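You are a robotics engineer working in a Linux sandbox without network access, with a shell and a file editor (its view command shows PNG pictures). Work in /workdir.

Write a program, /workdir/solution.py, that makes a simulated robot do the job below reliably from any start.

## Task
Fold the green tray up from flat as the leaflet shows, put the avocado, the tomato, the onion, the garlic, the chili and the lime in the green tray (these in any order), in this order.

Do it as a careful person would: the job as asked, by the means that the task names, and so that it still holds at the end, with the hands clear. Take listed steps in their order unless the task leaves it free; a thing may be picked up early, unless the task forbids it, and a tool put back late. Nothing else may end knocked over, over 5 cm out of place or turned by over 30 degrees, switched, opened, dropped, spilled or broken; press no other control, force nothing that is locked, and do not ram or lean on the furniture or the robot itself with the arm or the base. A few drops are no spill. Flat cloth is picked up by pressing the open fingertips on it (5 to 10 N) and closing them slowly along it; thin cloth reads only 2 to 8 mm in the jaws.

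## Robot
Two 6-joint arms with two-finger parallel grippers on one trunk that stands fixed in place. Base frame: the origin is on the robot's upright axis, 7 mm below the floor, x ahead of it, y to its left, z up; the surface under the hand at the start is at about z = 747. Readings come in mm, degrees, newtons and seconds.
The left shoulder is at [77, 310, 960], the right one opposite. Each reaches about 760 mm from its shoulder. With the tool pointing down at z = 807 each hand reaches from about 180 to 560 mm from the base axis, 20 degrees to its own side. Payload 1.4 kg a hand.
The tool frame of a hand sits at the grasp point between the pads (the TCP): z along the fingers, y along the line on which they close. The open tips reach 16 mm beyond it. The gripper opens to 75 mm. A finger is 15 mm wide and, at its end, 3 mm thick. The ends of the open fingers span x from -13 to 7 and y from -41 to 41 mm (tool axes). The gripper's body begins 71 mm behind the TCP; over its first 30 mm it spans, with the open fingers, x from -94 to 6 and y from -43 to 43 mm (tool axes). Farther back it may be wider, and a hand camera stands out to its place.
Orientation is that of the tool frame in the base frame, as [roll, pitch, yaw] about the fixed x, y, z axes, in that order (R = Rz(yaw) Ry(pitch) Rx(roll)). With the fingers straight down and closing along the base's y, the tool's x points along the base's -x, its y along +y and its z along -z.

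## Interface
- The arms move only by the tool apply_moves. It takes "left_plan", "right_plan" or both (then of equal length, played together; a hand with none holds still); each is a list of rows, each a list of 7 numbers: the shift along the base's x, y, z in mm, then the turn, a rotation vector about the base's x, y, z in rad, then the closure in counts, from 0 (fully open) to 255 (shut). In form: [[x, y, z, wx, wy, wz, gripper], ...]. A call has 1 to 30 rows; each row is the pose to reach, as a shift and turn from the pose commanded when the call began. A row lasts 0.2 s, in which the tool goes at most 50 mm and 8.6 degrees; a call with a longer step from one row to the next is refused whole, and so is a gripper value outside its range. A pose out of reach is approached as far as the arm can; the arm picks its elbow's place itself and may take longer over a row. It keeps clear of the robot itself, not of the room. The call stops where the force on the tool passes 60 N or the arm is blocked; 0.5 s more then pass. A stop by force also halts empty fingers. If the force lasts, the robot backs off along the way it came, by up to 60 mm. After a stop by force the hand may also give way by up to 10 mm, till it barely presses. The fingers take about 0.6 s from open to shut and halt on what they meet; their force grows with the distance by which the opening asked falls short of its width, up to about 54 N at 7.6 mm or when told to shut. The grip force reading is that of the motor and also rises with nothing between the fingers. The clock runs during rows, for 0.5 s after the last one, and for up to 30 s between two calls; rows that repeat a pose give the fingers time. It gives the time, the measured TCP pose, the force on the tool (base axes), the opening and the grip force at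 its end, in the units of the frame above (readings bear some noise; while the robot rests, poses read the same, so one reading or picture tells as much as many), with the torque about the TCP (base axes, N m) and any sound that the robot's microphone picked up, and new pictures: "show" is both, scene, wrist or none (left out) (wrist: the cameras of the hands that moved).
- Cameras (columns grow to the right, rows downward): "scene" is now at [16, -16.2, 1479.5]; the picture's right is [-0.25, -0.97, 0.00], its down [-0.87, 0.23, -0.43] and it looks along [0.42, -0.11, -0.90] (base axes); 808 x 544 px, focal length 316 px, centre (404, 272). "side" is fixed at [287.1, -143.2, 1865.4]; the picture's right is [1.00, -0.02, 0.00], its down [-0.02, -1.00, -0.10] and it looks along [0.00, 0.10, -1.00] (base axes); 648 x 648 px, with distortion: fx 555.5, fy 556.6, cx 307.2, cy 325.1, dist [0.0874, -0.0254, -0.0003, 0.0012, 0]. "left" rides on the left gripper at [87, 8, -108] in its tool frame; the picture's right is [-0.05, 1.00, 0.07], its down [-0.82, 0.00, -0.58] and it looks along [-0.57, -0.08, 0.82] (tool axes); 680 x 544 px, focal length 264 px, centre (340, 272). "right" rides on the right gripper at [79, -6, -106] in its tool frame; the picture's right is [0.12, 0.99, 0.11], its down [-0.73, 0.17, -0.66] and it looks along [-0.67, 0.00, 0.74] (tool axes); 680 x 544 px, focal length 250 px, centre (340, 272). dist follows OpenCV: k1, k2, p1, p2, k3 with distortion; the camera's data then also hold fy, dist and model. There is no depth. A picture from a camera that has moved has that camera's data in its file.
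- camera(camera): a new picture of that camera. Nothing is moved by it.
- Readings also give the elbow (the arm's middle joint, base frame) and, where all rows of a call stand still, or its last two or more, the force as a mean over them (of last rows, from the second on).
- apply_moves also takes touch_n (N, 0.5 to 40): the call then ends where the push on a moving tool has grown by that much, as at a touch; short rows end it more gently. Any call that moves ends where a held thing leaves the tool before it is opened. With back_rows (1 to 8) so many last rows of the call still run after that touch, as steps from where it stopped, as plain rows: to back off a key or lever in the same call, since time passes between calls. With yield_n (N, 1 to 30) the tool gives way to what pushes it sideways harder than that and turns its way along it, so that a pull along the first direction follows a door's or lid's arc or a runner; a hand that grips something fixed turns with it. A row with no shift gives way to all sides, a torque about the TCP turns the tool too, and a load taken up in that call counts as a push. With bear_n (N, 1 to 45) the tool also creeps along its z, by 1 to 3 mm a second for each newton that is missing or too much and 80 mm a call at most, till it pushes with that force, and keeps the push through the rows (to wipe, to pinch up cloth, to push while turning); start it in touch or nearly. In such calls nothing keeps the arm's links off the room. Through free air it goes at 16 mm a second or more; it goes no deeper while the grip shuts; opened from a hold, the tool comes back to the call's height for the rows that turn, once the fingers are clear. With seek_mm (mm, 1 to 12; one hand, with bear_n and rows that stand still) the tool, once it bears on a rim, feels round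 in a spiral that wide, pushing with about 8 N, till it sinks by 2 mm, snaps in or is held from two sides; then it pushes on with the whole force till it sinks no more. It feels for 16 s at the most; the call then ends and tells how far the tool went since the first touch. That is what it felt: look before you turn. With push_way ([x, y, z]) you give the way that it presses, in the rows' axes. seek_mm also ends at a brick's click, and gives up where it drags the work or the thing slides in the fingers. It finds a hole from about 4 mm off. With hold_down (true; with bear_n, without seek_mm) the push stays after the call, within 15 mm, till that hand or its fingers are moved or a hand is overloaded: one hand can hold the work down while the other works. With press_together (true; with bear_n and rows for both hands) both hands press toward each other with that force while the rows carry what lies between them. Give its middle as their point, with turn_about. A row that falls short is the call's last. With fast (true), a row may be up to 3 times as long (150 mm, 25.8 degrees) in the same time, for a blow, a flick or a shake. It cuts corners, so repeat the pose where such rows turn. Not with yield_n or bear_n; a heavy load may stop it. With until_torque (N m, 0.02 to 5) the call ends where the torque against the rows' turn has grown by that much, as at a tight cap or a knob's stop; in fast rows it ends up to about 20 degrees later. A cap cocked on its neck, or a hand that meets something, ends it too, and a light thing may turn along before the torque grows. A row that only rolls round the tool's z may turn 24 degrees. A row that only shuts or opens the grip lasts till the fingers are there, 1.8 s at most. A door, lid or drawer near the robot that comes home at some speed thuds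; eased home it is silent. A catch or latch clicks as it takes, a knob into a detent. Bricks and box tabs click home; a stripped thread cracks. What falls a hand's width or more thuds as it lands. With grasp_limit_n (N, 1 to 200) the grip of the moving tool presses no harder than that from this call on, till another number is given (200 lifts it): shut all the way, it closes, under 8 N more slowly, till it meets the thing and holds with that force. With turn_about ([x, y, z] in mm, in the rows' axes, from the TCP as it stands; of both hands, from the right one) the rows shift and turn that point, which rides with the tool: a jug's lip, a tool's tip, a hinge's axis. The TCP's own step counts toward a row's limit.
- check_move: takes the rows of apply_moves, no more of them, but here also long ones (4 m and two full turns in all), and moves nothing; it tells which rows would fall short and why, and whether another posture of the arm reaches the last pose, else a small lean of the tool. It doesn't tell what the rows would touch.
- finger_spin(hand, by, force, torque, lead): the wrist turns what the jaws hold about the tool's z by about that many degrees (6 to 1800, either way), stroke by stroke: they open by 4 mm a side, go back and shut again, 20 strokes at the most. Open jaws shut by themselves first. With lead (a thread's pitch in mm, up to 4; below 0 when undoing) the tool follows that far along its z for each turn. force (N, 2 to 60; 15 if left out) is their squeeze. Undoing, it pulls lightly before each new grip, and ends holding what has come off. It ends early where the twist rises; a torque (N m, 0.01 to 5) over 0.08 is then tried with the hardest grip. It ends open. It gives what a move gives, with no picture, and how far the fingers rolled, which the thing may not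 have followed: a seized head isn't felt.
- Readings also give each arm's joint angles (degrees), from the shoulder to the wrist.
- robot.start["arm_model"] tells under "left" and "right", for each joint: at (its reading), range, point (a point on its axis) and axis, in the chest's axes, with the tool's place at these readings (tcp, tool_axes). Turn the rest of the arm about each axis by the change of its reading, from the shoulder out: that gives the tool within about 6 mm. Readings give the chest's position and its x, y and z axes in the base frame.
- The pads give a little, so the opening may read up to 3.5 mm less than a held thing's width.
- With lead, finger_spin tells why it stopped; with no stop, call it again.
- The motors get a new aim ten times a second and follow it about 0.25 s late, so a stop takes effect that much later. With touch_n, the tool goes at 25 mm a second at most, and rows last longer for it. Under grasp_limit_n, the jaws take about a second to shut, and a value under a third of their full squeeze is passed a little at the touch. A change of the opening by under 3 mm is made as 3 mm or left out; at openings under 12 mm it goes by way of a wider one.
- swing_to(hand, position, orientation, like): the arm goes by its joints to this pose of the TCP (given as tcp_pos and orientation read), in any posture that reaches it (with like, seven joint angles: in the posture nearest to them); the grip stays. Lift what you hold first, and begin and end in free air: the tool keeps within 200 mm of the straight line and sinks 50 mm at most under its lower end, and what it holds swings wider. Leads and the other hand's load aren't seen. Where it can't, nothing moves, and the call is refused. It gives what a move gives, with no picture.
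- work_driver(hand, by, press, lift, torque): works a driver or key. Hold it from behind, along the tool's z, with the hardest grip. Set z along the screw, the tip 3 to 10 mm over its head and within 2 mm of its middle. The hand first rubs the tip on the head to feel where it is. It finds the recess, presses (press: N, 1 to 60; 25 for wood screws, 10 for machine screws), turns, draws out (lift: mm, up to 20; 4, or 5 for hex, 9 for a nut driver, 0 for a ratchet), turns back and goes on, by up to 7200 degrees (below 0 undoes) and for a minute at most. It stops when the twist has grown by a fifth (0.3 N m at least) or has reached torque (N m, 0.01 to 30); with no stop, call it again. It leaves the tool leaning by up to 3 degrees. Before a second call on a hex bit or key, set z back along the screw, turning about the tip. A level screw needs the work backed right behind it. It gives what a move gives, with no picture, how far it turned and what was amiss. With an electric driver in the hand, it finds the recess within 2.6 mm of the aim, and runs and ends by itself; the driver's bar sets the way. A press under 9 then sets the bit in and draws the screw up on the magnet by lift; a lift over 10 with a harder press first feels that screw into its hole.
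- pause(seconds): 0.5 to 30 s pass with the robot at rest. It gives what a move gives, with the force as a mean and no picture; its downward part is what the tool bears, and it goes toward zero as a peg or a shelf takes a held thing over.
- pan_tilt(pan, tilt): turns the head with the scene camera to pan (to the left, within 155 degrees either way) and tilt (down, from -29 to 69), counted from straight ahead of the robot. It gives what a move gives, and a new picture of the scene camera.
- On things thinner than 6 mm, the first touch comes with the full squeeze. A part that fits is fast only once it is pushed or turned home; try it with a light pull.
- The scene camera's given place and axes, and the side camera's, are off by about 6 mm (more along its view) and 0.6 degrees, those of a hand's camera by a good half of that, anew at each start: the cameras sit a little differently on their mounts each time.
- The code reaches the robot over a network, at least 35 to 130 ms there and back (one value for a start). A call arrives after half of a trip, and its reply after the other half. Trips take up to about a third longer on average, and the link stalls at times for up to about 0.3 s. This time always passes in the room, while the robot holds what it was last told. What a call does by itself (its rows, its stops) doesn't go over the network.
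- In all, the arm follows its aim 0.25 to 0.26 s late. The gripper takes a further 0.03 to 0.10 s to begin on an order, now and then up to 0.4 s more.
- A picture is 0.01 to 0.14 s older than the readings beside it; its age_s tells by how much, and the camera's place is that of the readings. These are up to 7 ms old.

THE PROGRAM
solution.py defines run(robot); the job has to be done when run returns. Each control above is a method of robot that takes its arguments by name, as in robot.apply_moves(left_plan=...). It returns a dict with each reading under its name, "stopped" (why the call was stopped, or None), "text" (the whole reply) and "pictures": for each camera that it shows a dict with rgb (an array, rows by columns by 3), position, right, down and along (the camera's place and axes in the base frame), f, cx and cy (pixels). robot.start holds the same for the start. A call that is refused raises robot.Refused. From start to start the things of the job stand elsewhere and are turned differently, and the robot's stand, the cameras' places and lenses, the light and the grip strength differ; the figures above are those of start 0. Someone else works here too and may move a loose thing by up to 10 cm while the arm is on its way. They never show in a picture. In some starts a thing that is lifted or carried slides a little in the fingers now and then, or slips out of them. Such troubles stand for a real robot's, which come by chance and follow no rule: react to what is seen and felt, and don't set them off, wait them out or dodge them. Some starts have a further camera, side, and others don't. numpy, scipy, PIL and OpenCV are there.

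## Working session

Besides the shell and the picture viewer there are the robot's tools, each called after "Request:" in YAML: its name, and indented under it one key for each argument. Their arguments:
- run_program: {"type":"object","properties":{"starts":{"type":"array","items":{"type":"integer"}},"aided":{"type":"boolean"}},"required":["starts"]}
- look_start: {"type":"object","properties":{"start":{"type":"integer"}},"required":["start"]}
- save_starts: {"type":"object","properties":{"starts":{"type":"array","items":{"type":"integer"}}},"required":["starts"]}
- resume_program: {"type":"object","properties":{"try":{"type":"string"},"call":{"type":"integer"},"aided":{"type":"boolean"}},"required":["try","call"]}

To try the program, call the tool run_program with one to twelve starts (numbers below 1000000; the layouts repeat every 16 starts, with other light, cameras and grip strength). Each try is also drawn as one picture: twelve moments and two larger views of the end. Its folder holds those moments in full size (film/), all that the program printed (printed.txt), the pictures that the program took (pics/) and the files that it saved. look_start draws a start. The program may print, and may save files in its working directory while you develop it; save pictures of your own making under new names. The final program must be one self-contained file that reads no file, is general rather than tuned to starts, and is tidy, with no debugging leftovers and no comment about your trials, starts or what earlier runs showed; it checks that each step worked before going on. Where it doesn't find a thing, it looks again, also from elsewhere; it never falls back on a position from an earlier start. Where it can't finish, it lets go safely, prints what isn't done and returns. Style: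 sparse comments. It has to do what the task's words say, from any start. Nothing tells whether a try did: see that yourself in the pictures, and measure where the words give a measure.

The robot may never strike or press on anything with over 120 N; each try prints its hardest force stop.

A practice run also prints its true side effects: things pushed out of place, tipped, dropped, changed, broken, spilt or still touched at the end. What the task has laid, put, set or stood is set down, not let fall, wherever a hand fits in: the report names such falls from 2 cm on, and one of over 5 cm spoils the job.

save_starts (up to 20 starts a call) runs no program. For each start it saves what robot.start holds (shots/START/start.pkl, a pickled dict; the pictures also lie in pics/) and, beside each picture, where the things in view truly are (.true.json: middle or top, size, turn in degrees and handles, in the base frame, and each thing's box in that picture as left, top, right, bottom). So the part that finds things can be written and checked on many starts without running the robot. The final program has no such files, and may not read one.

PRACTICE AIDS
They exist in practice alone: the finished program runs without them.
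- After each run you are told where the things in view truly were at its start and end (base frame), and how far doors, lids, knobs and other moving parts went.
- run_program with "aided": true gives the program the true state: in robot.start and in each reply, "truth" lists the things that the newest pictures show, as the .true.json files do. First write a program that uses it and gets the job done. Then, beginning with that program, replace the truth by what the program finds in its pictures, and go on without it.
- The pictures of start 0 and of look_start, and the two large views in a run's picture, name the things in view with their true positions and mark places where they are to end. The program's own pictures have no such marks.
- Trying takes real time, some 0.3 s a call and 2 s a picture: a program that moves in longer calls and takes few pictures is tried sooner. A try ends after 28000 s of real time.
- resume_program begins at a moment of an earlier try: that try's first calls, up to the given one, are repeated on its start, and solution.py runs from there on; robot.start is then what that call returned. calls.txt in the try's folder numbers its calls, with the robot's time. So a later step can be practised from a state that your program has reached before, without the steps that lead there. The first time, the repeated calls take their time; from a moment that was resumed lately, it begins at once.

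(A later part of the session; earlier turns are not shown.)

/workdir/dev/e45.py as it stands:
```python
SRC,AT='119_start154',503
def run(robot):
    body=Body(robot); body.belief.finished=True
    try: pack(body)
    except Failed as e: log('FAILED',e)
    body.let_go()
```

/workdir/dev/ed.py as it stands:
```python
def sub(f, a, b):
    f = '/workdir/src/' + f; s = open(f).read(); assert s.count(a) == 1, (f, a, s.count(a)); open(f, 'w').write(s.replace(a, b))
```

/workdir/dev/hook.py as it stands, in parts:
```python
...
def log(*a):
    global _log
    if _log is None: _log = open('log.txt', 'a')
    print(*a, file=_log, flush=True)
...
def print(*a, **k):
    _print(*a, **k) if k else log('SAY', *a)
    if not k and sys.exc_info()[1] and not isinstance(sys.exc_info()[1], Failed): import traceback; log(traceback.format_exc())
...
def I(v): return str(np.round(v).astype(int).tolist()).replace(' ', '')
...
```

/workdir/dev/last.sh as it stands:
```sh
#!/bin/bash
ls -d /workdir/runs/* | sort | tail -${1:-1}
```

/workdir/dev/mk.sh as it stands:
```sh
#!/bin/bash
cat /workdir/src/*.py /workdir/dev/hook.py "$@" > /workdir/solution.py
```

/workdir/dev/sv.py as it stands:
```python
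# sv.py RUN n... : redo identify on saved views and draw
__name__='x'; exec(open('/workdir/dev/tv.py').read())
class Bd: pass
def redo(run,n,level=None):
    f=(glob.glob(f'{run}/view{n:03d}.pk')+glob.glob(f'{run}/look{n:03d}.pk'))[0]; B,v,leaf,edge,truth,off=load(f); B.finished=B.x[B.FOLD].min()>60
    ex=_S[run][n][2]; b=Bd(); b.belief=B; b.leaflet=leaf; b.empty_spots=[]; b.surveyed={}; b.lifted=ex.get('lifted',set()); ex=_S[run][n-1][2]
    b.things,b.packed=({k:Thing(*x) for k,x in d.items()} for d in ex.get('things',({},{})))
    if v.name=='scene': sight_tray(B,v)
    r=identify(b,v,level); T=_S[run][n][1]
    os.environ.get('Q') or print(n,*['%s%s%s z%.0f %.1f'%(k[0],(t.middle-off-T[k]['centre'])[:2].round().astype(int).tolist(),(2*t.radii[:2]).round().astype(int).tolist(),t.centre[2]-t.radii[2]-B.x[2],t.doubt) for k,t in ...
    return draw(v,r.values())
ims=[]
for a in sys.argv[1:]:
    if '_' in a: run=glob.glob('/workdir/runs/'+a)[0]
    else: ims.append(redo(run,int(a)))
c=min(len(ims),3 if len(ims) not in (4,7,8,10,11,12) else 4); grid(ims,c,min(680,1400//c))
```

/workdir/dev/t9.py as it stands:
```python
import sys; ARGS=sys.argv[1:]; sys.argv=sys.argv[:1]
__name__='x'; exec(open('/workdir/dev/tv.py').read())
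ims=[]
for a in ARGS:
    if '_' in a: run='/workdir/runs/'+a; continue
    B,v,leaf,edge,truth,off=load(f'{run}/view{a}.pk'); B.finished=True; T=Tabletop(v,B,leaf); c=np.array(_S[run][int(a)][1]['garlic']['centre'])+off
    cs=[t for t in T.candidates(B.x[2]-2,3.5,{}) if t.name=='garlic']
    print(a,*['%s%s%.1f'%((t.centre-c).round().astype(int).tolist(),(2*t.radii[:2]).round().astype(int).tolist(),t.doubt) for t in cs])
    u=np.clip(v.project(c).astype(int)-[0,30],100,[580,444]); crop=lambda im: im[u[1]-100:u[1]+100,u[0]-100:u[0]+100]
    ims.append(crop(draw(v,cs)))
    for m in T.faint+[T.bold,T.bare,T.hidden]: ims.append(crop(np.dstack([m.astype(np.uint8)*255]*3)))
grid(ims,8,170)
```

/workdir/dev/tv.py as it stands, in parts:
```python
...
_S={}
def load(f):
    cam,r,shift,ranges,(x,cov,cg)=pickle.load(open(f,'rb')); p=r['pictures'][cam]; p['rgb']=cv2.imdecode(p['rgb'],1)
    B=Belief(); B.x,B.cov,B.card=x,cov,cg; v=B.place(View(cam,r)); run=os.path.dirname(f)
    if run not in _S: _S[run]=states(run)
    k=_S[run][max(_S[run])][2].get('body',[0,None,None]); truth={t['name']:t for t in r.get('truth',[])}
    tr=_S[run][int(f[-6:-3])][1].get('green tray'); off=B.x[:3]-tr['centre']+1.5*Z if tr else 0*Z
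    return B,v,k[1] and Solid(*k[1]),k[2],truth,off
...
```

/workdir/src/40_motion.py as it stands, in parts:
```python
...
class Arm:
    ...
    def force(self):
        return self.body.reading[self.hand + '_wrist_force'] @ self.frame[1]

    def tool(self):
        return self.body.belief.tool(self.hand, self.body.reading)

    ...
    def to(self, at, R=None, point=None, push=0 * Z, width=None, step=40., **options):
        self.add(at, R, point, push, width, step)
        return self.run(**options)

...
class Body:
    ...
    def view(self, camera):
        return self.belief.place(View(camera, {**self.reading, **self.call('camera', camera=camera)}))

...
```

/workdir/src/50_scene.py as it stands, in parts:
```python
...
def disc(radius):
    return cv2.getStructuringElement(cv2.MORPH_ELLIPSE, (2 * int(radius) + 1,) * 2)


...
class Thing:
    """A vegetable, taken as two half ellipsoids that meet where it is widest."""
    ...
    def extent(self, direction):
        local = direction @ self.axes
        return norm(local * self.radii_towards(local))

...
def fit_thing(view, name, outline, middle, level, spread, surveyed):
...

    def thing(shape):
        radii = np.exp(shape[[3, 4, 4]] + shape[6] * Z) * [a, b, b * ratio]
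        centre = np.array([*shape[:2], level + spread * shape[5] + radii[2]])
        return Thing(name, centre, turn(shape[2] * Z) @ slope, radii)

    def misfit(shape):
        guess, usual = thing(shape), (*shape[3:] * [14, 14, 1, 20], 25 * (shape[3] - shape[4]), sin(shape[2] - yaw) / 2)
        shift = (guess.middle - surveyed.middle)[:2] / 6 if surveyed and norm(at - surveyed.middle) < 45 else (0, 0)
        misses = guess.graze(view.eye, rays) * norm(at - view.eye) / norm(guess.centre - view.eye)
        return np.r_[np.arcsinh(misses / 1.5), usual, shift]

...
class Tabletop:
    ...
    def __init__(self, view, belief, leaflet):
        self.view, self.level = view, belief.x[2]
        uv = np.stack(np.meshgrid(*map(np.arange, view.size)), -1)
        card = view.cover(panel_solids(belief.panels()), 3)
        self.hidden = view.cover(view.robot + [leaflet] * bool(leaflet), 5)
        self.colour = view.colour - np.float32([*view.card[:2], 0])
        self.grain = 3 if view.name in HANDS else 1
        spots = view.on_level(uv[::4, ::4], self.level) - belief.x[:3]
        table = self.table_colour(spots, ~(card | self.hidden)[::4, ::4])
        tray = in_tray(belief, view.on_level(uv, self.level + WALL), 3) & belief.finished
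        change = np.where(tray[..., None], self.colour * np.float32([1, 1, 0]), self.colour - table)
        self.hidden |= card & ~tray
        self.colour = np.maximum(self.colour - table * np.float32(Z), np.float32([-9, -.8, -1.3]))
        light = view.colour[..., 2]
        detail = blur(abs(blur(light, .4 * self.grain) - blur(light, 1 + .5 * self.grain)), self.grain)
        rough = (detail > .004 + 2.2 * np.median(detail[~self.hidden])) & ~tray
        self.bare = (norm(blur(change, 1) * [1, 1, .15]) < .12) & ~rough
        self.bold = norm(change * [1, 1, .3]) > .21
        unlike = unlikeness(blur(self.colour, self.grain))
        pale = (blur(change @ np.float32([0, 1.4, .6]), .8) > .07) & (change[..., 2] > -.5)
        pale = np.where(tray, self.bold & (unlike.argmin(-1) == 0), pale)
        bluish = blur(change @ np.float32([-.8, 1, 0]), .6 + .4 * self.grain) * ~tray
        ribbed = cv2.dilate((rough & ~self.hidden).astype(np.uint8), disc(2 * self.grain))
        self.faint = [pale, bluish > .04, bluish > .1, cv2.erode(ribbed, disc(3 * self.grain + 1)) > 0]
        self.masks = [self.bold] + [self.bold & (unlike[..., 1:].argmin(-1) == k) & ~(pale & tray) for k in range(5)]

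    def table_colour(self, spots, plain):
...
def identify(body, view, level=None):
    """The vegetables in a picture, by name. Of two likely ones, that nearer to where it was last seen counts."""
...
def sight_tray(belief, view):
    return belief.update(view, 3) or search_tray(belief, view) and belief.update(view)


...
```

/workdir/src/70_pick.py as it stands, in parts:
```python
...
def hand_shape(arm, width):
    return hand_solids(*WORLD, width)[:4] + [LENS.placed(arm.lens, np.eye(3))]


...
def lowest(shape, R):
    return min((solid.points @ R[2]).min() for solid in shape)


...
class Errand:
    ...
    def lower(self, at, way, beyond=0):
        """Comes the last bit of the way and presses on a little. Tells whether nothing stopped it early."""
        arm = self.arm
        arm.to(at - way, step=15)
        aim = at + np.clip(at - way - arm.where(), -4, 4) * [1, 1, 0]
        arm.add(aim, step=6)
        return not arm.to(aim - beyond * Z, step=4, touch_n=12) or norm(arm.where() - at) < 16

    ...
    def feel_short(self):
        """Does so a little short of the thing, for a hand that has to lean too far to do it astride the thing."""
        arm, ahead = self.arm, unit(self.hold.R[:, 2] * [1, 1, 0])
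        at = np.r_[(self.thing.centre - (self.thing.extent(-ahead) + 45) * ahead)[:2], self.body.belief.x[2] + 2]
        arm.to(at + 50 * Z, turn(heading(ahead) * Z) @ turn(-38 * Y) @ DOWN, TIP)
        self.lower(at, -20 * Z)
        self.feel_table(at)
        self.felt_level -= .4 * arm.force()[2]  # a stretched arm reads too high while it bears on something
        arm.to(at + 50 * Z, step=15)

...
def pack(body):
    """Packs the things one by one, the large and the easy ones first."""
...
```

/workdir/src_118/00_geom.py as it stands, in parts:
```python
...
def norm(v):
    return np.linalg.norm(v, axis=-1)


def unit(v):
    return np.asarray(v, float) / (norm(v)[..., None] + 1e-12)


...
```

View /workdir/view/a.png

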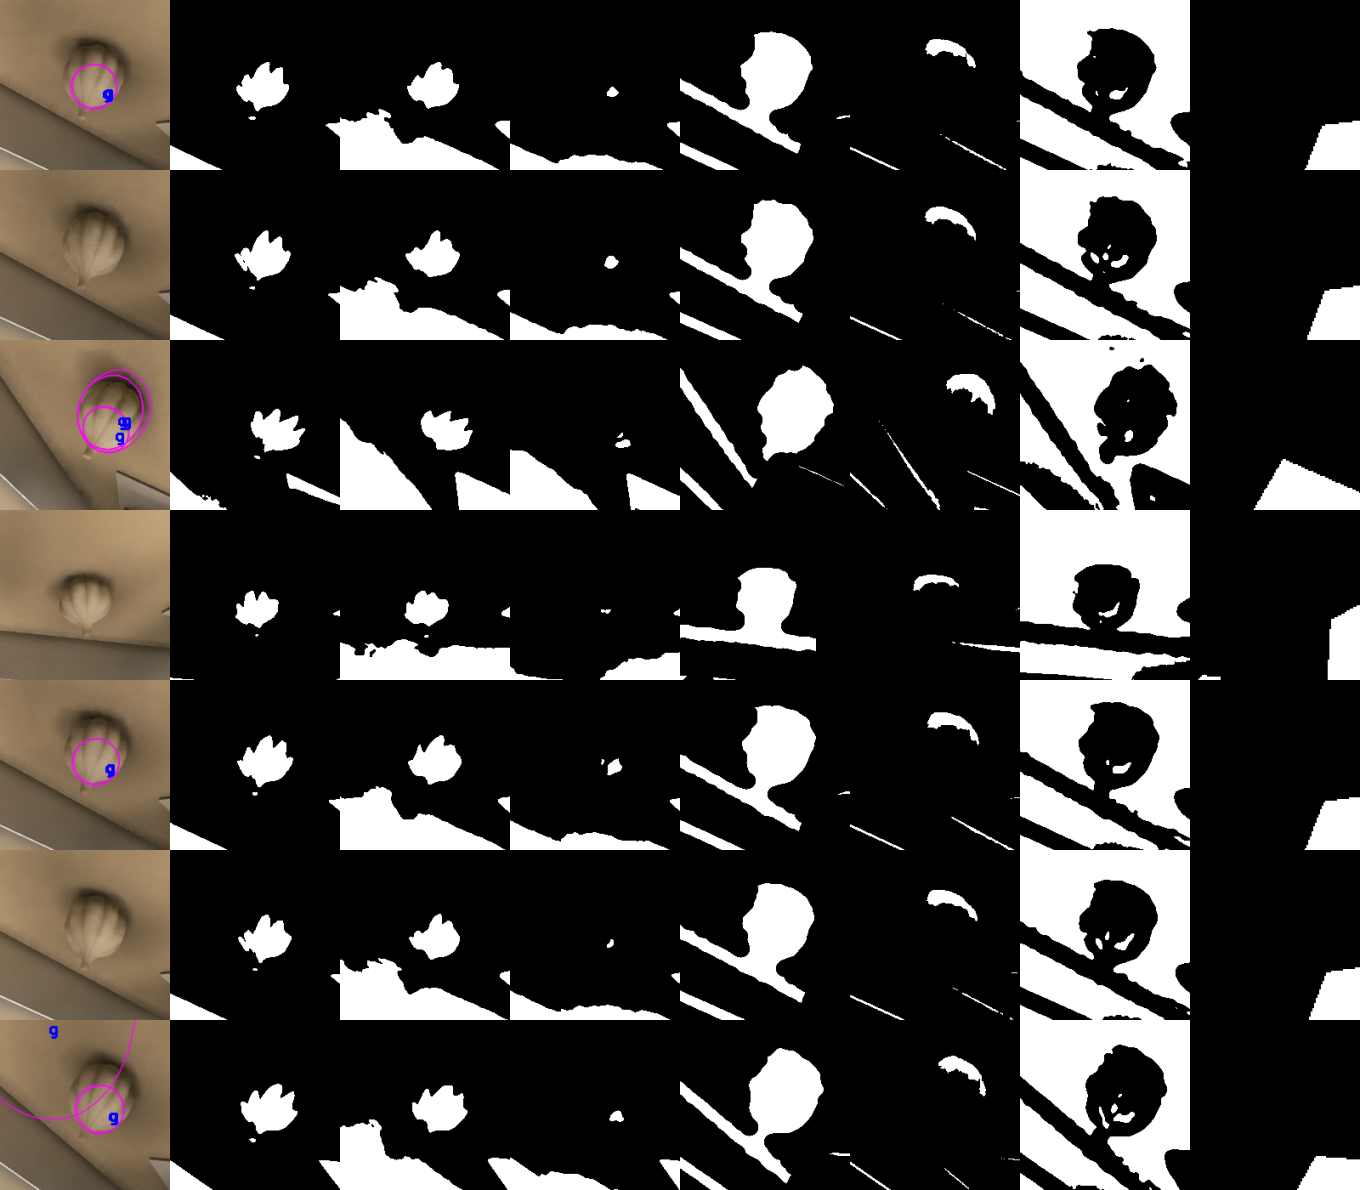

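```bash
cd /workdir && cat dev/base.py | head -20; nproc; cat > dev/rg.py <<'E'
# regression of garlic finding over saved views
import sys; OUT=sys.argv[1]; sys.argv=sys.argv[:1]
__name__='x'; exec(open('/workdir/dev/sv.py').read())
cv2.setNumThreads(1)
def one(f):
    run=os.path.dirname(f); n=int(f[-6:-3]); B,v,leaf,edge,truth,off=load(f); B.finished=B.x[B.FOLD].min()>60
    if n-1 not in _S[run]: return
    ex=_S[run][n][2]; b=Bd(); b.belief=B; b.leaflet=leaf; b.empty_spots=[]; b.lifted=ex.get('lifted',set())
    if v.name!='scene' and ex.get('target')!='garlic': return
    ex=_S[run][n-1][2]; b.things,b.packed=({k:Thing(*x) for k,x in d.items()} for d in ex.get('things',({},{}))); b.surveyed={}
    if v.name=='scene':
        if not B.finished or n%3 or 'garlic' in b.packed: return
        sight_tray(B,v)
    r=identify(b,v).get('garlic'); T=_S[run][n][1]
    return run[14:],n,v.name,r and ((r.middle-off-T['garlic']['centre']).round().astype(int).tolist(),round(r.doubt,1))
import multiprocessing as mp
one.__module__='__main__'
fs=[f for g in ('114_*','119_*','125_*','100_*','097_*') for f in sorted(glob.glob('/workdir/runs/%s/view*.pk'%g))]
with mp.Pool(os.cpu_count()) as p: res=[r for r in p.map(one,fs,20) if r]
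pickle.dump(res,open(OUT,'wb')); print(len(res))
E
time OMP_NUM_THREADS=1 python3 dev/rg.py /tmp/old.pk
```

```text
import os; os.environ['OMP_NUM_THREADS']='1'; os.environ['OPENBLAS_NUM_THREADS']='1'
import glob,pickle,sys,time,json
for _f in sorted(glob.glob('/workdir/src/*.py')): exec(compile(open(_f).read(),_f,'exec'))
np.set_printoptions(precision=1,suppress=True,linewidth=200)
def overlay(B,v,S=1):
    im=cv2.resize((255*(v.reading['pictures'][v.name]['rgb'][...,::-1]/255.)**.7).astype(np.uint8),None,fx=S,fy=S,interpolation=cv2.INTER_CUBIC); s=v.match.edges
    for sol in [b for h in HANDS for b in hand_solids(*B.tool(h,v.reading),v.reading[h+'_grip_width'])[:4]]:
        d=(sol.points-v.eye)@v.axes[:,2]
        if d.min()>5: cv2.polylines(im,[cv2.convexHull(((v.project(sol.points)+.5)*S).astype(np.int32))],True,(255,128,0),1)
    for uv,g,d in zip(v.project(s['points']),s['found'],s['due']):
        if g or d: cv2.circle(im,tuple((((uv+.5)*S-.5)*16).astype(int).tolist()),20,(0,255,255) if g and d else (255,255,255) if g else (0,0,255),-1,cv2.LINE_AA,4)
    return im
def grid(ims,cols,w,name='a'):
    ims=[cv2.resize(i,(w,int(w*ims[0].shape[0]/ims[0].shape[1])),interpolation=cv2.INTER_AREA) for i in ims]
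    while len(ims)%cols: ims.append(ims[0]*0)
    cv2.imwrite(f'/workdir/view/{name}.png',np.vstack([np.hstack(ims[i:i+cols]) for i in range(0,len(ims),cols)]))
2Traceback (most recent call last):
  File "/workdir/dev/rg.py", line 3, in <module>
    __name__='x'; exec(open('/workdir/dev/sv.py').read())
                  ~~~~^^^^^^^^^^^^^^^^^^^^^^^^^^^^^^^^^^^
  File "<string>", line 16, in <module>
ZeroDivisionError: integer division or modulo by zero

real	0m0.408s
user	0m0.308s
sys	0m0.056s
```

```bash
cd /workdir && python3 - <<'E'
s=open('dev/rg.py').read()
s=s.replace("exec(open('/workdir/dev/sv.py').read())","exec(open('/workdir/dev/tv.py').read())\nclass Bd: pass")
open('dev/rg.py','w').write(s)
E
time OMP_NUM_THREADS=1 python3 dev/rg.py /tmp/old.pk && python3 - <<'E'
exec(open('dev/ed.py').read())
sub('50_scene.py','''        ribbed = cv2.dilate((rough & ~self.hidden).astype(np.uint8), disc(2 * self.grain))
        self.faint = [pale, bluish > .04, bluish > .1, cv2.erode(ribbed, disc(3 * self.grain + 1)) > 0]
''','''        ribbed = cv2.dilate((rough & ~self.hidden).astype(np.uint8), disc(2 * self.grain))
        ribbed = cv2.erode(ndimage.binary_fill_holes(ribbed).astype(np.uint8), disc(3 * self.grain + 1))
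        self.faint = [pale, bluish > .04, bluish > .1, cv2.morphologyEx(ribbed, cv2.MORPH_OPEN, disc(5 * self.grain - 2)) > 0]
''')
sub('50_scene.py','''ndimage.binary_fill_holes(ribbed).astype(np.uint8)''','ribbed')
E
head -12 src/00_geom.py; python3 dev/t9.py 125_start154 508 515 517 519 526 533 540
```

```text
186
"""Folds the green tray as the leaflet shows and packs the six vegetables into it. Units: mm, degrees, N."""
import itertools
import re
from collections import namedtuple

import cv2
import numpy as np
from scipy.ndimage import grey_erosion, uniform_filter1d
from scipy.optimize import least_squares
from scipy.spatial import ConvexHull
from scipy.spatial.transform import Rotation

508 [9, 2, -19][43, 41]1.7 [11, 3, -21][42, 40]1.7 [-39, -13, -2][46, 47]0.9
515 [-35, -8, -1][46, 48]1.0
517 [3, 17, -20][43, 39]1.7 [5, 19, -22][43, 39]1.7 [-284, 400, 22][46, 46]1.9 [-129, 19, 37][49, 50]2.9 [-31, -20, -3][47, 46]0.6 [-126, -133, 76][48, 49]3.2 [-24, -16, -6][45, 46]2.6 [-126, -133, 76][48, 49]3.2 [-24, -16, -6][45, 46]2.6
519 [-53, -7, 12][46, 52]1.1
526 [6, 3, -18][43, 41]1.7 [9, 4, -21][42, 40]1.6 [-40, -11, -3][46, 47]0.7
533 [-39, -8, -2][46, 48]1.0
540 [3, 3, -17][43, 40]1.6 [5, 5, -20][42, 40]1.6 [-39, -13, -3][46, 47]0.7
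real	2m54.357s
user	3m56.888s
sys	0m12.551s
```

View /workdir/view/a.png

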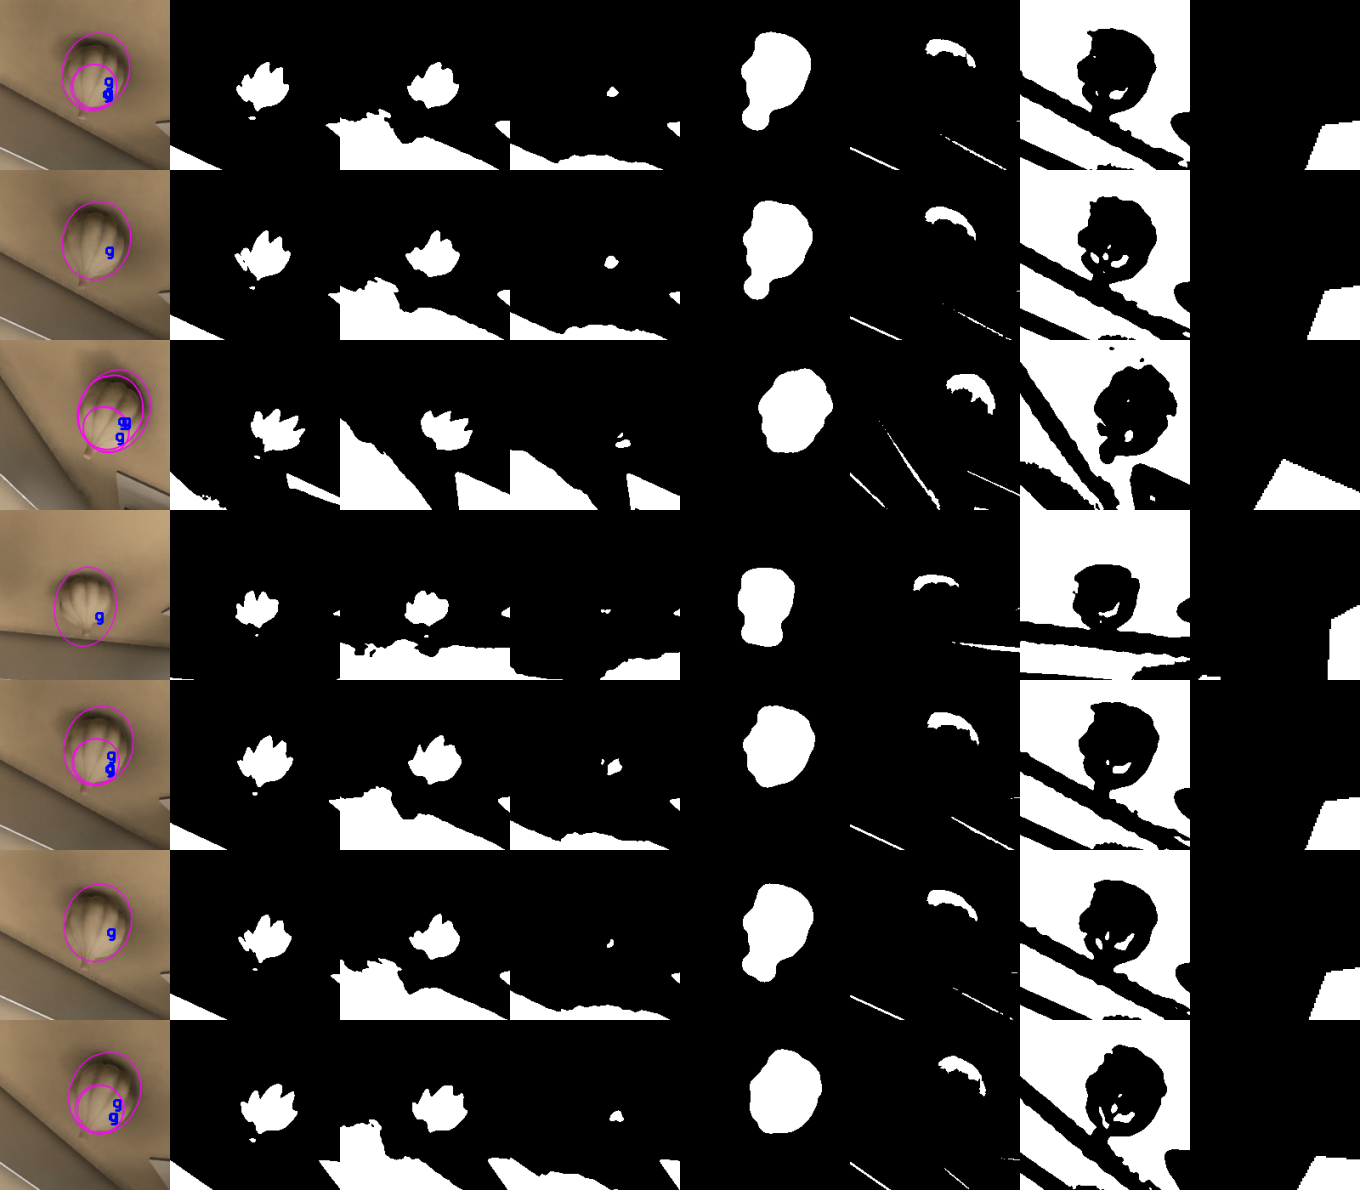

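```bash
cd /workdir && python3 - <<'E'
exec(open('dev/ed.py').read())
sub('50_scene.py','''        ribbed = cv2.erode(ribbed, disc(3 * self.grain + 1))
        self.faint = [pale, bluish > .04, bluish > .1, cv2.morphologyEx(ribbed, cv2.MORPH_OPEN, disc(5 * self.grain - 2)) > 0]
''','''        ribbed = cv2.dilate(cv2.erode(ribbed, disc(10 * self.grain - 4)), disc(6 * self.grain - 4))
        self.faint = [pale, bluish > .04, bluish > .1, ribbed > 0]
''')
sub('50_scene.py','''        shift = (guess.middle - surveyed.middle)[:2] / 6 if surveyed and norm(at - surveyed.middle) < 45 else (0, 0)
''','''        shift = (guess.middle - surveyed.middle)[:2] / 6 if unmoved else (0, 0)
''')
sub('50_scene.py','''
    def thing(shape):
''','''    unmoved = surveyed and norm(at - surveyed.middle) < max(45, norm(at - view.eye) / 3)

    def thing(shape):
''')
E
cat > dev/e49.py <<'E'
SRC,AT='119_start154',503
_E2 = Errand
class Errand(_E2):
    def grasp(self):
        body, arm, hold = self.body, self.arm, self.hold
        arm.R, arm.point, arm.width = hold.R, hold.point, hold.width
        self.lower(hold.at, 48 * hold.R[:, 2])
        for d in range(0, 27, 3):
            arm.to(hold.at - d * Z, step=3); p, R = arm.tool(); sh = hand_shape(arm, arm.width)
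            log(d, 'lens %.1f tip %.1f' % (p[2] + lowest(sh[2:], R) - body.belief.x[2], p[2] + lowest(sh[:2], R) - body.belief.x[2]), I(arm.force()), body.reading[arm.hand + '_moment'])
            if arm.force()[2] > 7: break
        raise SystemError('done')
def run(robot):
    body=Body(robot); body.belief.finished=True
    try: pack(body)
    except SystemError: pass
E
dev/mk.sh dev/e49.py
```

```text
(no output)
```

Request:
resume_program:
  try: "119_start154"
  call: 503
  aided: true

```text
start 154: the program ran to its end; ended at 943 s after 21 calls; force stops 0; side effects: the hand isn't clear of gk garlic; picture: runs/126_start154/film.png
truly, at the start (base frame, mm): green tray middle [402.0, 30.0, 750.0], turned 86.0 degrees; avocado middle [606.0, 376.0, 776.0], turned -167.0 degrees; green tray inside top [398.0, 30.0, 751.0], turned 86.0 degrees; tomato middle [584.0, -265.0, 771.0], turned -143.0 degrees; onion middle [479.0, -236.0, 776.0], turned -64.0 degrees; garlic middle [785.0, -288.0, 770.0], turned -114.0 degrees; chili middle [340.0, 423.0, 759.0], turned 67.0 degrees; lime middle [604.0, 471.0, 769.0], turned 18.0 degrees; green tray left inner wall middle [387.0, -189.0, 750.0], turned to 0.0 degrees (shut 90.0, open 0.0); green tray left wall top middle [389.0, -160.0, 750.0], turned to 0.0 degrees (shut 90.0, open 0.0); green tray left back ear middle [279.0, -132.0, 750.0], turned to 0.0 degrees (shut 90.0, open 0.0); green tray right back ear middle [302.0, 206.0, 750.0], turned to 0.0 degrees (shut 90.0, open 0.0); green tray right inner wall middle [417.0, 248.0, 750.0], turned to 0.0 degrees (shut 90.0, open 0.0); green tray left outer wall middle [391.0, -130.0, 750.0], turned to 0.0 degrees (shut 90.0, open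 0.0); green tray right wall top middle [415.0, 219.0, 750.0], turned to 0.0 degrees (shut 90.0, open 0.0); green tray right outer wall middle [413.0, 189.0, 750.0], turned to 0.0 degrees (shut 90.0, open 0.0)
truly, at the end (base frame, mm): green tray middle [381.0, 70.0, 750.0], turned 89.0 degrees; avocado middle [328.0, 140.0, 779.0], turned 122.0 degrees; green tray inside top [377.0, 70.0, 751.0], turned 89.0 degrees; tomato middle [353.0, -11.0, 774.0], turned -48.0 degrees; onion middle [425.0, 5.0, 779.0], turned -84.0 degrees; garlic middle [785.0, -288.0, 770.0], turned -114.0 degrees; chili middle [418.0, 155.0, 762.0], turned 3.0 degrees; lime middle [410.0, 107.0, 772.0], turned 1.0 degrees; leaflet middle [767.0, 26.0, 881.0], turned -103.0 degrees; green tray right wall top middle [383.0, 201.0, 803.0], turned to 89.8 degrees (shut 90.0, open 0.0); green tray right outer wall middle [384.0, 204.0, 777.0], turned to 89.5 degrees (shut 90.0, open 0.0); green tray right inner wall middle [383.0, 197.0, 777.0], turned to 89.4 degrees (shut 90.0, open 0.0); green tray back wall middle [294.0, 72.0, 777.0], turned to 89.3 degrees (shut 90.0, open 0.0)
truly, parts that move: green tray left inner wall turns from 90 (shut) to 0 (open) degrees: 0 at the start, 0 to 89.3 on the way, 89.3 at the end; green tray left wall top turns from 90 (shut) to 0 (open) degrees: 0 at the start, 0 to 90 on the way, 90 at the end; green tray left back ear turns from 90 (shut) to 0 (open) degrees: 0 at the start, 0 to 89.7 on the way, 89.7 at the end; green tray right back ear turns from 90 (shut) to 0 (open) degrees: 0 at the start, 0 to 0 on the way, 0 at the end; green tray right inner wall turns from 90 (shut) to 0 (open) degrees: 0 at the start, 0 to 89.4 on the way, 89.4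 at the end; green tray left outer wall turns from 90 (shut) to 0 (open) degrees: 0 at the start, 0 to 89.5 on the way, 89.5 at the end; green tray right wall top turns from 90 (shut) to 0 (open) degrees: 0 at the start, 0 to 89.8 on the way, 89.8 at the end; green tray right outer wall turns from 90 (shut) to 0 (open) degrees: 0 at the start, 0 to 89.5 on the way, 89.5 at the end
```

```bash
cd /workdir && cat $(dev/last.sh 1)/log.txt | sed 's/A\[.* g\[/g[/; s/ L\[.*//' | cut -c1-110; sed -i "1s/.*/SRC,AT='114_start117',489/" dev/e49.py; dev/mk.sh dev/e49.py
```

```text
#505 survey T [393,68,751,-1]  g[6,-10]0.7
#508 ~sees [-16,-8] [51,52] z-16 in[69,25,101] 1.3
#510 ~sees [-10,-6] [49,52] z-18 in[47,12,118] 1.3
#513 ~lower [716,-296,753] lean38 yaw0 w75 [-1,1,1] F[0,0,1] 
#514 ~felt -0 F[-2,0,6]
#517 ~sees [-10,-3] [50,51] z-16 in[55,13,112] 1.3
#520 ~lower [787,-293,771] lean58 yaw6 w75 [0,3,1] F[-4,0,1] 
0 lens 0.9 tip 5.5 [6,-1,1] [-0.02, 0.47, 0.02]
3 lens -1.1 tip 2.6 [-1,0,4] [-0.03, 0.62, -0.1]
6 lens -0.7 tip 2.1 [-5,0,6] [-0.09, 0.99, -0.04]
9 lens 3.6 tip 9.2 [3,0,10] [-0.17, 1.94, -0.11]
```

Request:
resume_program:
  try: "114_start117"
  call: 489
  aided: true

```text
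start 117: the program ran to its end; ended at 946 s after 18 calls; force stops 0; side effects: the hand isn't clear of gk onion; picture: runs/127_start117/film.png
truly, at the start (base frame, mm): green tray middle [444.0, 46.0, 738.0], turned 75.0 degrees; avocado middle [274.0, 443.0, 765.0], turned 55.0 degrees; green tray inside top [440.0, 47.0, 740.0], turned 75.0 degrees; tomato middle [691.0, -187.0, 757.0], turned -44.0 degrees; onion middle [778.0, -309.0, 765.0], turned 145.0 degrees; garlic middle [543.0, -275.0, 759.0], turned -124.0 degrees; chili middle [344.0, 343.0, 748.0], turned -121.0 degrees; lime middle [560.0, 506.0, 758.0], turned 15.0 degrees; green tray right back ear middle [379.0, 238.0, 738.0], turned to 0.0 degrees (shut 90.0, open 0.0); green tray back wall middle [334.0, 74.0, 738.0], turned to 0.0 degrees (shut 90.0, open 0.0); green tray right outer wall middle [484.0, 201.0, 738.0], turned to 0.0 degrees (shut 90.0, open 0.0); green tray right wall top middle [492.0, 229.0, 738.0], turned to 0.0 degrees (shut 90.0, open 0.0); green tray right inner wall middle [499.0, 258.0, 738.0], turned to 0.0 degrees (shut 90.0, open 0.0); green tray left inner wall middle [389.0, -166.0, 738.0], turned to 0.0 degrees (shut 90.0, open 0.0); green tray right front ear middle [595.0, 181.0, 738.0], turned to 0.0 degrees (shut 90.0, open 0.0); green tray left wall top middle [396.0, -138.0, 738.0], turned to 0.0 degrees (shut 90.0, open 0.0)
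truly, at the end (base frame, mm): green tray middle [383.0, 37.0, 738.0], turned 90.0 degrees; avocado middle [359.0, 105.0, 768.0], turned 1.0 degrees; green tray inside top [379.0, 37.0, 740.0], turned 90.0 degrees; tomato middle [403.0, -33.0, 760.0], turned -25.0 degrees; onion middle [778.0, -309.0, 765.0], turned 145.0 degrees; garlic middle [354.0, -50.0, 762.0], turned -38.0 degrees; chili middle [342.0, 34.0, 751.0], turned 151.0 degrees; lime middle [420.0, 65.0, 761.0], turned -97.0 degrees; green tray right wall top middle [383.0, 167.0, 792.0], turned to 89.2 degrees (shut 90.0, open 0.0); green tray right back ear middle [335.0, 167.0, 764.0], turned to 89.7 degrees (shut 90.0, open 0.0); green tray right outer wall middle [383.0, 171.0, 765.0], turned to 89.5 degrees (shut 90.0, open 0.0); green tray right inner wall middle [383.0, 164.0, 765.0], turned to 90.1 degrees (shut 90.0, open 0.0); green tray right front ear middle [430.0, 167.0, 764.0], turned to 89.7 degrees (shut 90.0, open 0.0); green tray left front ear middle [430.0, -93.0, 764.0], turned to 89.7 degrees (shut 90.0, open 0.0); green tray left outer wall middle [383.0, -96.0, 765.0], turned to 89.5 degrees (shut 90.0, open 0.0); green tray left wall top middle [383.0, -93.0, 791.0], turned to 94.7 degrees (shut 90.0, open 0.0)
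truly, parts that move: green tray right back ear turns from 90 (shut) to 0 (open) degrees: 0 at the start, -14.1 to 155.5 on the way, 89.7 at the end; green tray back wall turns from 90 (shut) to 0 (open) degrees: 0 at the start, 0 to 141.4 on the way, 89.4 at the end; green tray right outer wall turns from 90 (shut) to 0 (open) degrees: 0 at the start, 0 to 92.7 on the way, 89.5 at the end; green tray right wall top turns from 90 (shut) to 0 (open) degrees: 0 at the start, 0 to 98.5 on the way, 89.2 at the end; green tray right inner wall turns from 90 (shut) to 0 (open) degrees: 0 at the start, 0 to 109.8 on the way, 90.1 at the end; green tray left inner wall turns from 90 (shut) to 0 (open) degrees: 0 at the start, 0 to 109.7 on the way, 84.5 at the end; green tray right front ear turns from 90 (shut) to 0 (open) degrees: 0 at the start, -20.1 to 155.2 on the way, 89.7 at the end; green tray left wall top turns from 90 (shut) to 0 (open) degrees: 0 at the start, 0 to 99 on the way, 94.7 at the end
```

```bash
cd /workdir && cat $(dev/last.sh 1)/log.txt | sed 's/A\[.* g\[/g[/; s/ L\[.*//' | cut -c1-110; sed -i "1s/.*/SRC,AT='114_start113',467/" dev/e49.py; dev/mk.sh dev/e49.py
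```

```text
#491 survey T [383,37,743,0]  A[-3,-1]0.7 C[3,-2]1.2 G[-1,2]1.0
#494 ~sees [-5,0] [52,53] z-8 in[53,20,102] 1.0
#497 ~lower [702,-308,745] lean38 yaw-1 w75 [-1,1,1] F[0,-1,1] 
#498 ~felt -1 F[-10,0,10]
#501 ~sees [-3,4] [52,53] z-5 in[47,14,103] 1.1
#504 ~lower [775,-305,766] lean60 yaw5 w75 [1,0,2] F[-5,0,2] 
0 lens 0.6 tip 5.3 [-2,0,2] [-0.02, 0.24, -0.05]
3 lens 1.7 tip 6.8 [3,0,6] [-0.07, 1.31, -0.12]
6 lens 3.4 tip 9.5 [2,1,9] [-0.13, 1.71, -0.21]
```

Request:
resume_program:
  try: "114_start113"
  call: 467
  aided: true

```text
start 113: the program ran to its end; ended at 876 s after 19 calls; force stops 0; side effects: the hand isn't clear of gk garlic; picture: runs/128_start113/film.png
truly, at the start (base frame, mm): green tray middle [446.0, 11.0, 746.0], turned -64.0 degrees; avocado middle [643.0, 235.0, 771.0], turned -98.0 degrees; green tray inside top [450.0, 13.0, 747.0], turned -64.0 degrees; tomato middle [520.0, -429.0, 763.0], turned -92.0 degrees; onion middle [410.0, -456.0, 769.0], turned 20.0 degrees; garlic middle [759.0, -372.0, 766.0], turned -17.0 degrees; chili middle [523.0, 235.0, 755.0], turned -115.0 degrees; lime middle [500.0, 404.0, 765.0], turned -1.0 degrees; green tray left inner wall middle [350.0, 208.0, 746.0], turned to 0.0 degrees (shut 90.0, open 0.0); green tray left wall top middle [363.0, 182.0, 746.0], turned to 0.0 degrees (shut 90.0, open 0.0); green tray left back ear middle [473.0, 212.0, 746.0], turned to 0.0 degrees (shut 90.0, open 0.0); green tray left outer wall middle [376.0, 155.0, 746.0], turned to 0.0 degrees (shut 90.0, open 0.0); green tray left front ear middle [272.0, 114.0, 746.0], turned to 0.0 degrees (shut 90.0, open 0.0); green tray right front ear middle [420.0, -190.0,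 746.0], turned to 0.0 degrees (shut 90.0, open 0.0)
truly, at the end (base frame, mm): green tray middle [374.0, -17.0, 746.0], turned -88.0 degrees; avocado middle [401.0, 56.0, 774.0], turned -81.0 degrees; green tray inside top [378.0, -17.0, 747.0], turned -88.0 degrees; tomato middle [326.0, -88.0, 766.0], turned -55.0 degrees; onion middle [406.0, -105.0, 772.0], turned 136.0 degrees; garlic middle [759.0, -372.0, 766.0], turned -17.0 degrees; chili middle [331.0, 58.0, 758.0], turned 158.0 degrees; lime middle [326.0, 0.0, 768.0], turned -11.0 degrees; leaflet middle [774.0, -74.0, 877.0], turned -102.0 degrees; green tray left wall top middle [369.0, 113.0, 799.0], turned to 90.1 degrees (shut 90.0, open 0.0); green tray left front ear middle [322.0, 111.0, 771.0], turned to 89.7 degrees (shut 90.0, open 0.0); green tray left outer wall middle [369.0, 117.0, 772.0], turned to 89.5 degrees (shut 90.0, open 0.0); green tray right back ear middle [427.0, -145.0, 771.0], turned to 89.7 degrees (shut 90.0, open 0.0); green tray left inner wall middle [369.0, 110.0, 773.0], turned to 89.1 degrees (shut 90.0, open 0.0); green tray left back ear middle [417.0, 115.0, 771.0], turned to 89.7 degrees (shut 90.0, open 0.0); green tray right outer wall middle [380.0, -150.0, 772.0], turned to 89.5 degrees (shut 90.0, open 0.0)
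truly, parts that move: green tray left inner wall turns from 90 (shut) to 0 (open) degrees: 0 at the start, 0 to 109.9 on the way, 89.1 at the end; green tray left wall top turns from 90 (shut) to 0 (open) degrees: 0 at the start, 0 to 99.1 on the way, 90.1 at the end; green tray left back ear turns from 90 (shut) to 0 (open) degrees: 0 at the start, -23.4 to 156.2 on the way, 89.7 at the end; green tray left outer wall turns from 90 (shut) to 0 (open) degrees: 0 at the start, 0 to 92.3 on the way, 89.5 at the end; green tray left front ear turns from 90 (shut) to 0 (open) degrees: 0 at the start, -5.6 to 153.6 on the way, 89.7 at the end; green tray right front ear turns from 90 (shut) to 0 (open) degrees: 0 at the start, -16.9 to 155.9 on the way, 89.7 at the end; green tray right inner wall turns from 90 (shut) to 0 (open) degrees: 0 at the start, 0 to 110.3 on the way, 87.9 at the end; green tray front wall turns from 90 (shut) to 0 (open) degrees: 0 at the start, 0 to 142.2 on the way, 89.4 at the end
```

```bash
cd /workdir && cat $(dev/last.sh 1)/log.txt | sed 's/A\[.* g\[/g[/; s/ L\[.*//' | cut -c1-110
```

```text
#469 survey T [383,-14,747,3]  g[8,-4]0.5
#472 ~sees [8,5] [46,47] z-3 in[46,1,114] 1.0
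  #475 stopped in row 5 (right hand): touch
#475 ~lower [708,-358,749] lean38 yaw-5 w75 [0,0,11] F[3,0,2] 
#476 ~felt 12 F[-6,0,19]
#479 ~sees [10,2] [45,46] z2 in[34,-10,112] 1.0
#482 ~lower [778,-367,768] lean60 yaw-16 w71 [0,0,6] F[-3,0,1] 
0 lens 10.9 tip 12.9 [-5,0,1] [-0.01, -0.04, -0.01]
3 lens 10.8 tip 13.5 [-5,0,4] [-0.09, 0.05, -0.16]
6 lens 10.1 tip 13.9 [-2,1,5] [-0.2, 0.16, -0.19]
9 lens 12.0 tip 17.1 [-3,0,11] [-0.08, 0.94, -0.14]
```

```bash
cd /workdir && python3 - <<'E'
exec(open('dev/ed.py').read())
sub('70_pick.py','''        self.felt_level -= .4 * arm.force()[2]  # a stretched arm reads too high while it bears on something
''','')
sub('70_pick.py','''        arm, ahead = self.arm, unit(self.hold.R[:, 2] * [1, 1, 0])
        at = np.r_[(self.thing.centre - (self.thing.extent(-ahead) + 45) * ahead)[:2], self.body.belief.x[2] + 2]
''','''        arm, thing, ahead = self.arm, self.thing, unit(self.hold.R[:, 2] * [1, 1, 0])
        short = max(thing.extent(-ahead) + 45, norm((thing.centre - arm.shoulder)[:2]) - 645)
        at = np.r_[(thing.centre - short * ahead)[:2], self.body.belief.x[2] + 2]
''')
E
dev/mk.sh dev/e45.py; cat > dev/rgc.py <<'E'
import pickle,numpy as np
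a,b=(pickle.load(open(f'/tmp/{k}.pk','rb')) for k in ('old','new'))
for x,y in zip(a,b):
    if '154' in x[0] and x[2]!='scene': continue
    if (x[3] is None)!=(y[3] is None) or x[3] and (np.abs(np.subtract(x[3][0],y[3][0])).max()>2 or abs(x[3][1]-y[3][1])>.35): print(x[0][:4]+x[0][9:],x[1],x[2][0],*(str(v and (v[0],float(v[1]))).replace(' ','') for v in (x[3],y[3])))
print([y[3] and y[3][0][0] for y in b if '154' in y[0] and y[2]!='scene'])
E
OMP_NUM_THREADS=1 python3 dev/rg.py /tmp/new.pk; python3 dev/rgc.py
```

```text
186
114_114 444 r ([-4,0,-2],1.0) ([5,3,-9],1.5)
114_117 384 r ([-13,-1,1],0.7) ([-5,5,-20],1.6)
114_117 386 r ([-8,-1,-1],0.8) ([3,7,-21],1.8)
114_117 391 r ([-7,-2,0],0.9) ([-4,-1,-3],1.3)
114_118 517 r ([7,7,-5],0.8) ([7,14,-4],0.7)
114_122 503 r ([-11,-5,-8],1.4) ([-30,-9,-8],1.2)
114_122 510 r ([-10,-1,-7],1.3) ([-27,-4,-7],1.2)
114_124 440 r ([-10,1,1],0.8) ([-2,2,-9],1.1)
114_124 444 r ([-13,2,-2],0.9) ([2,1,-11],1.7)
114_140 425 r ([-9,-2,-1],0.9) ([5,-1,-12],1.7)
119_154 519 s ([10,-11,-5],1.0) ([0,-7,0],1.0)
119_163 434 r ([0,-5,6],1.2) ([8,-4,-17],1.5)
119_163 436 r ([3,-7,-3],1.4) ([3,11,-16],2.5)
119_163 440 r ([3,-10,1],1.6) ([2,10,-14],2.2)
100_101 413 r ([-13,-1,6],1.0) ([-8,-4,-6],0.8)
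100_101 415 r ([-6,1,4],0.9) ([-4,2,0],0.7)
100_101 419 r ([-8,-1,2],1.1) ([-7,0,-1],0.8)
100_102 480 r ([8,18,-2],0.8) ([8,11,-8],1.1)
097_40 471 r ([-8,6,2],0.8) ([0,3,-10],0.8)
097_40 475 r ([-9,7,1],1.1) ([-4,-3,-13],2.5)
[-33, -32, -35, -30, -38, -249, None, None, -35, -36, -32, -42, -33, -33, -30, -33, -36, -31, -33, -35, -8, -30, -35, -29, -28, -34, -36, -34, -36, -31, -37, -35, -32, -35, -37, -31, -35, -35, -32, -40, -32, -37, -32, -38, -33, -37, -30, -37]
```

Request:
resume_program:
  try: "119_start154"
  call: 503
  aided: true

```text
start 154: the program ran to its end; ended at 977 s after 36 calls; force stops 0; side effects: none; picture: runs/129_start154/film.png
truly, at the start (base frame, mm): green tray middle [402.0, 30.0, 750.0], turned 86.0 degrees; avocado middle [606.0, 376.0, 776.0], turned -167.0 degrees; green tray inside top [398.0, 30.0, 751.0], turned 86.0 degrees; tomato middle [584.0, -265.0, 771.0], turned -143.0 degrees; onion middle [479.0, -236.0, 776.0], turned -64.0 degrees; garlic middle [785.0, -288.0, 770.0], turned -114.0 degrees; chili middle [340.0, 423.0, 759.0], turned 67.0 degrees; lime middle [604.0, 471.0, 769.0], turned 18.0 degrees; green tray left inner wall middle [387.0, -189.0, 750.0], turned to 0.0 degrees (shut 90.0, open 0.0); green tray left wall top middle [389.0, -160.0, 750.0], turned to 0.0 degrees (shut 90.0, open 0.0); green tray left back ear middle [279.0, -132.0, 750.0], turned to 0.0 degrees (shut 90.0, open 0.0); green tray right back ear middle [302.0, 206.0, 750.0], turned to 0.0 degrees (shut 90.0, open 0.0); green tray right inner wall middle [417.0, 248.0, 750.0], turned to 0.0 degrees (shut 90.0, open 0.0); green tray left outer wall middle [391.0, -130.0, 750.0], turned to 0.0 degrees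 (shut 90.0, open 0.0); green tray right wall top middle [415.0, 219.0, 750.0], turned to 0.0 degrees (shut 90.0, open 0.0); green tray right outer wall middle [413.0, 189.0, 750.0], turned to 0.0 degrees (shut 90.0, open 0.0)
truly, at the end (base frame, mm): green tray middle [381.0, 70.0, 750.0], turned 89.0 degrees; avocado middle [328.0, 140.0, 779.0], turned 122.0 degrees; green tray inside top [377.0, 70.0, 751.0], turned 89.0 degrees; tomato middle [353.0, -11.0, 774.0], turned -48.0 degrees; onion middle [425.0, 5.0, 779.0], turned -84.0 degrees; garlic middle [326.0, 73.0, 773.0], turned -145.0 degrees; chili middle [418.0, 155.0, 762.0], turned 3.0 degrees; lime middle [410.0, 107.0, 772.0], turned 1.0 degrees; green tray right wall top middle [383.0, 201.0, 803.0], turned to 89.8 degrees (shut 90.0, open 0.0); green tray right outer wall middle [384.0, 204.0, 777.0], turned to 89.5 degrees (shut 90.0, open 0.0); green tray right inner wall middle [383.0, 197.0, 777.0], turned to 89.4 degrees (shut 90.0, open 0.0); green tray back wall middle [294.0, 72.0, 777.0], turned to 89.3 degrees (shut 90.0, open 0.0); green tray left wall top middle [379.0, -60.0, 803.0], turned to 90.0 degrees (shut 90.0, open 0.0)
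truly, parts that move: green tray left inner wall turns from 90 (shut) to 0 (open) degrees: 0 at the start, 0 to 89.3 on the way, 89.3 at the end; green tray left wall top turns from 90 (shut) to 0 (open) degrees: 0 at the start, 0 to 90 on the way, 90 at the end; green tray left back ear turns from 90 (shut) to 0 (open) degrees: 0 at the start, 0 to 89.7 on the way, 89.7 at the end; green tray right back ear turns from 90 (shut) to 0 (open) degrees: 0 at the start, 0 to 89.7 on the way, 89.7 at the end; green tray right inner wall turns from 90 (shut) to 0 (open) degrees: 0 at the start, 0 to 89.4 on the way, 89.4 at the end; green tray left outer wall turns from 90 (shut) to 0 (open) degrees: 0 at the start, 0 to 89.5 on the way, 89.5 at the end; green tray right wall top turns from 90 (shut) to 0 (open) degrees: 0 at the start, 0 to 89.8 on the way, 89.8 at the end; green tray right outer wall turns from 90 (shut) to 0 (open) degrees: 0 at the start, 0 to 89.5 on the way, 89.5 at the end
```

```bash
cd /workdir && cat $(dev/last.sh 1)/log.txt | sed 's/A\[.* g\[/g[/; s/ L\[.*//' | cut -c1-110
```

```text
#505 survey T [393,68,751,-1]  g[6,-10]0.7
#508 ~sees [-15,-7] [50,50] z-16 in[70,27,101] 1.2
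#510 ~sees [-10,-6] [50,52] z-17 in[48,11,116] 1.3
#513 ~lower [705,-296,753] lean38 yaw0 w75 [1,0,0] F[-4,0,1] 
#514 ~felt 0 F[1,0,8]
#517 ~sees [-10,-3] [49,51] z-17 in[53,13,114] 1.2
#520 ~lower [787,-293,774] lean58 yaw6 w75 [0,2,1] F[-4,0,1] 
#525 pick garlic w46.4 48.0 [1,0,4]
#527 ~sight_tray r ok T[394  71 751  -2] tip[ 30 -12  99] w46 F[-2 -3 -2]
#530 ~lower [-48,-12,28] lean0 yaw-30 w46 [-3,3,1] F[2,3,6] 
#537 survey T [395,70,751,-2]  A[-4,0]1.3 C[-6,2]1.6 G[-1,0]1.2
```

```bash
cd /workdir && python3 - <<'E'
exec(open('dev/ed.py').read())
sub('50_scene.py','''        ribbed = cv2.dilate(cv2.erode(ribbed, disc(10 * self.grain - 4)), disc(6 * self.grain - 4))
        self.faint = [pale, bluish > .04, bluish > .1, ribbed > 0]
''','''        plump = cv2.dilate(cv2.erode(ribbed, disc(26)), disc(14))  # rid of the edges that run behind it
        self.faint = [pale, bluish > .04, bluish > .1, cv2.erode(ribbed, disc(3 * self.grain + 1)) > 0, plump > 0]
''')
E
OMP_NUM_THREADS=1 python3 dev/rg.py /tmp/new.pk; python3 dev/rgc.py
```

```text
186
114_118 517 r ([7,7,-5],0.8) ([7,14,-4],0.7)
114_122 503 r ([-11,-5,-8],1.4) ([-30,-9,-8],1.2)
114_122 510 r ([-10,-1,-7],1.3) ([-27,-4,-7],1.2)
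100_101 413 r ([-13,-1,6],1.0) ([-8,-4,-6],0.8)
100_101 415 r ([-6,1,4],0.9) ([-4,2,0],0.7)
100_101 419 r ([-8,-1,2],1.1) ([-7,0,-1],0.8)
[-33, -32, -35, -30, -38, -249, None, None, -35, -36, -32, -42, -33, -33, -30, -33, -36, -31, -33, -35, -8, -30, -35, -29, -28, -34, -36, -34, -36, -31, -37, -35, -32, -35, -37, -31, -35, -35, -32, -40, -32, -37, -32, -38, -33, -37, -30, -37]
```

```bash
cd /workdir && sed -i 's/grid(ims,8,170)/grid(ims,9,150)/' dev/t9.py; python3 dev/t9.py 114_start122 503 510 114_start118 517; sed -i "1s/.*/SRC,AT='114_start122',498/" dev/e45.py; dev/mk.sh dev/e45.py
```

```text
503 [-11, -5, -8][46, 45]1.3 [9, 0, -16][44, 42]1.4 [-206, -37, 55][49, 52]2.6 [-30, -9, -8][45, 44]1.0 [-24, -8, -6][46, 45]2.4 [-24, -8, -6][46, 45]2.4
510 [10, 2, -13][45, 43]1.3 [-10, -1, -7][46, 45]1.3 [-215, -23, 57][49, 51]2.6 [-27, -4, -7][44, 46]1.0 [-20, -3, -7][45, 46]2.4 [-20, -3, -7][45, 46]2.4
517 [6, 5, -8][45, 44]0.9 [7, 7, -5][46, 45]0.7 [7, 4, -7][45, 44]0.8 [6, 17, -1][48, 50]0.9 [7, 14, -4][46, 48]0.6
```

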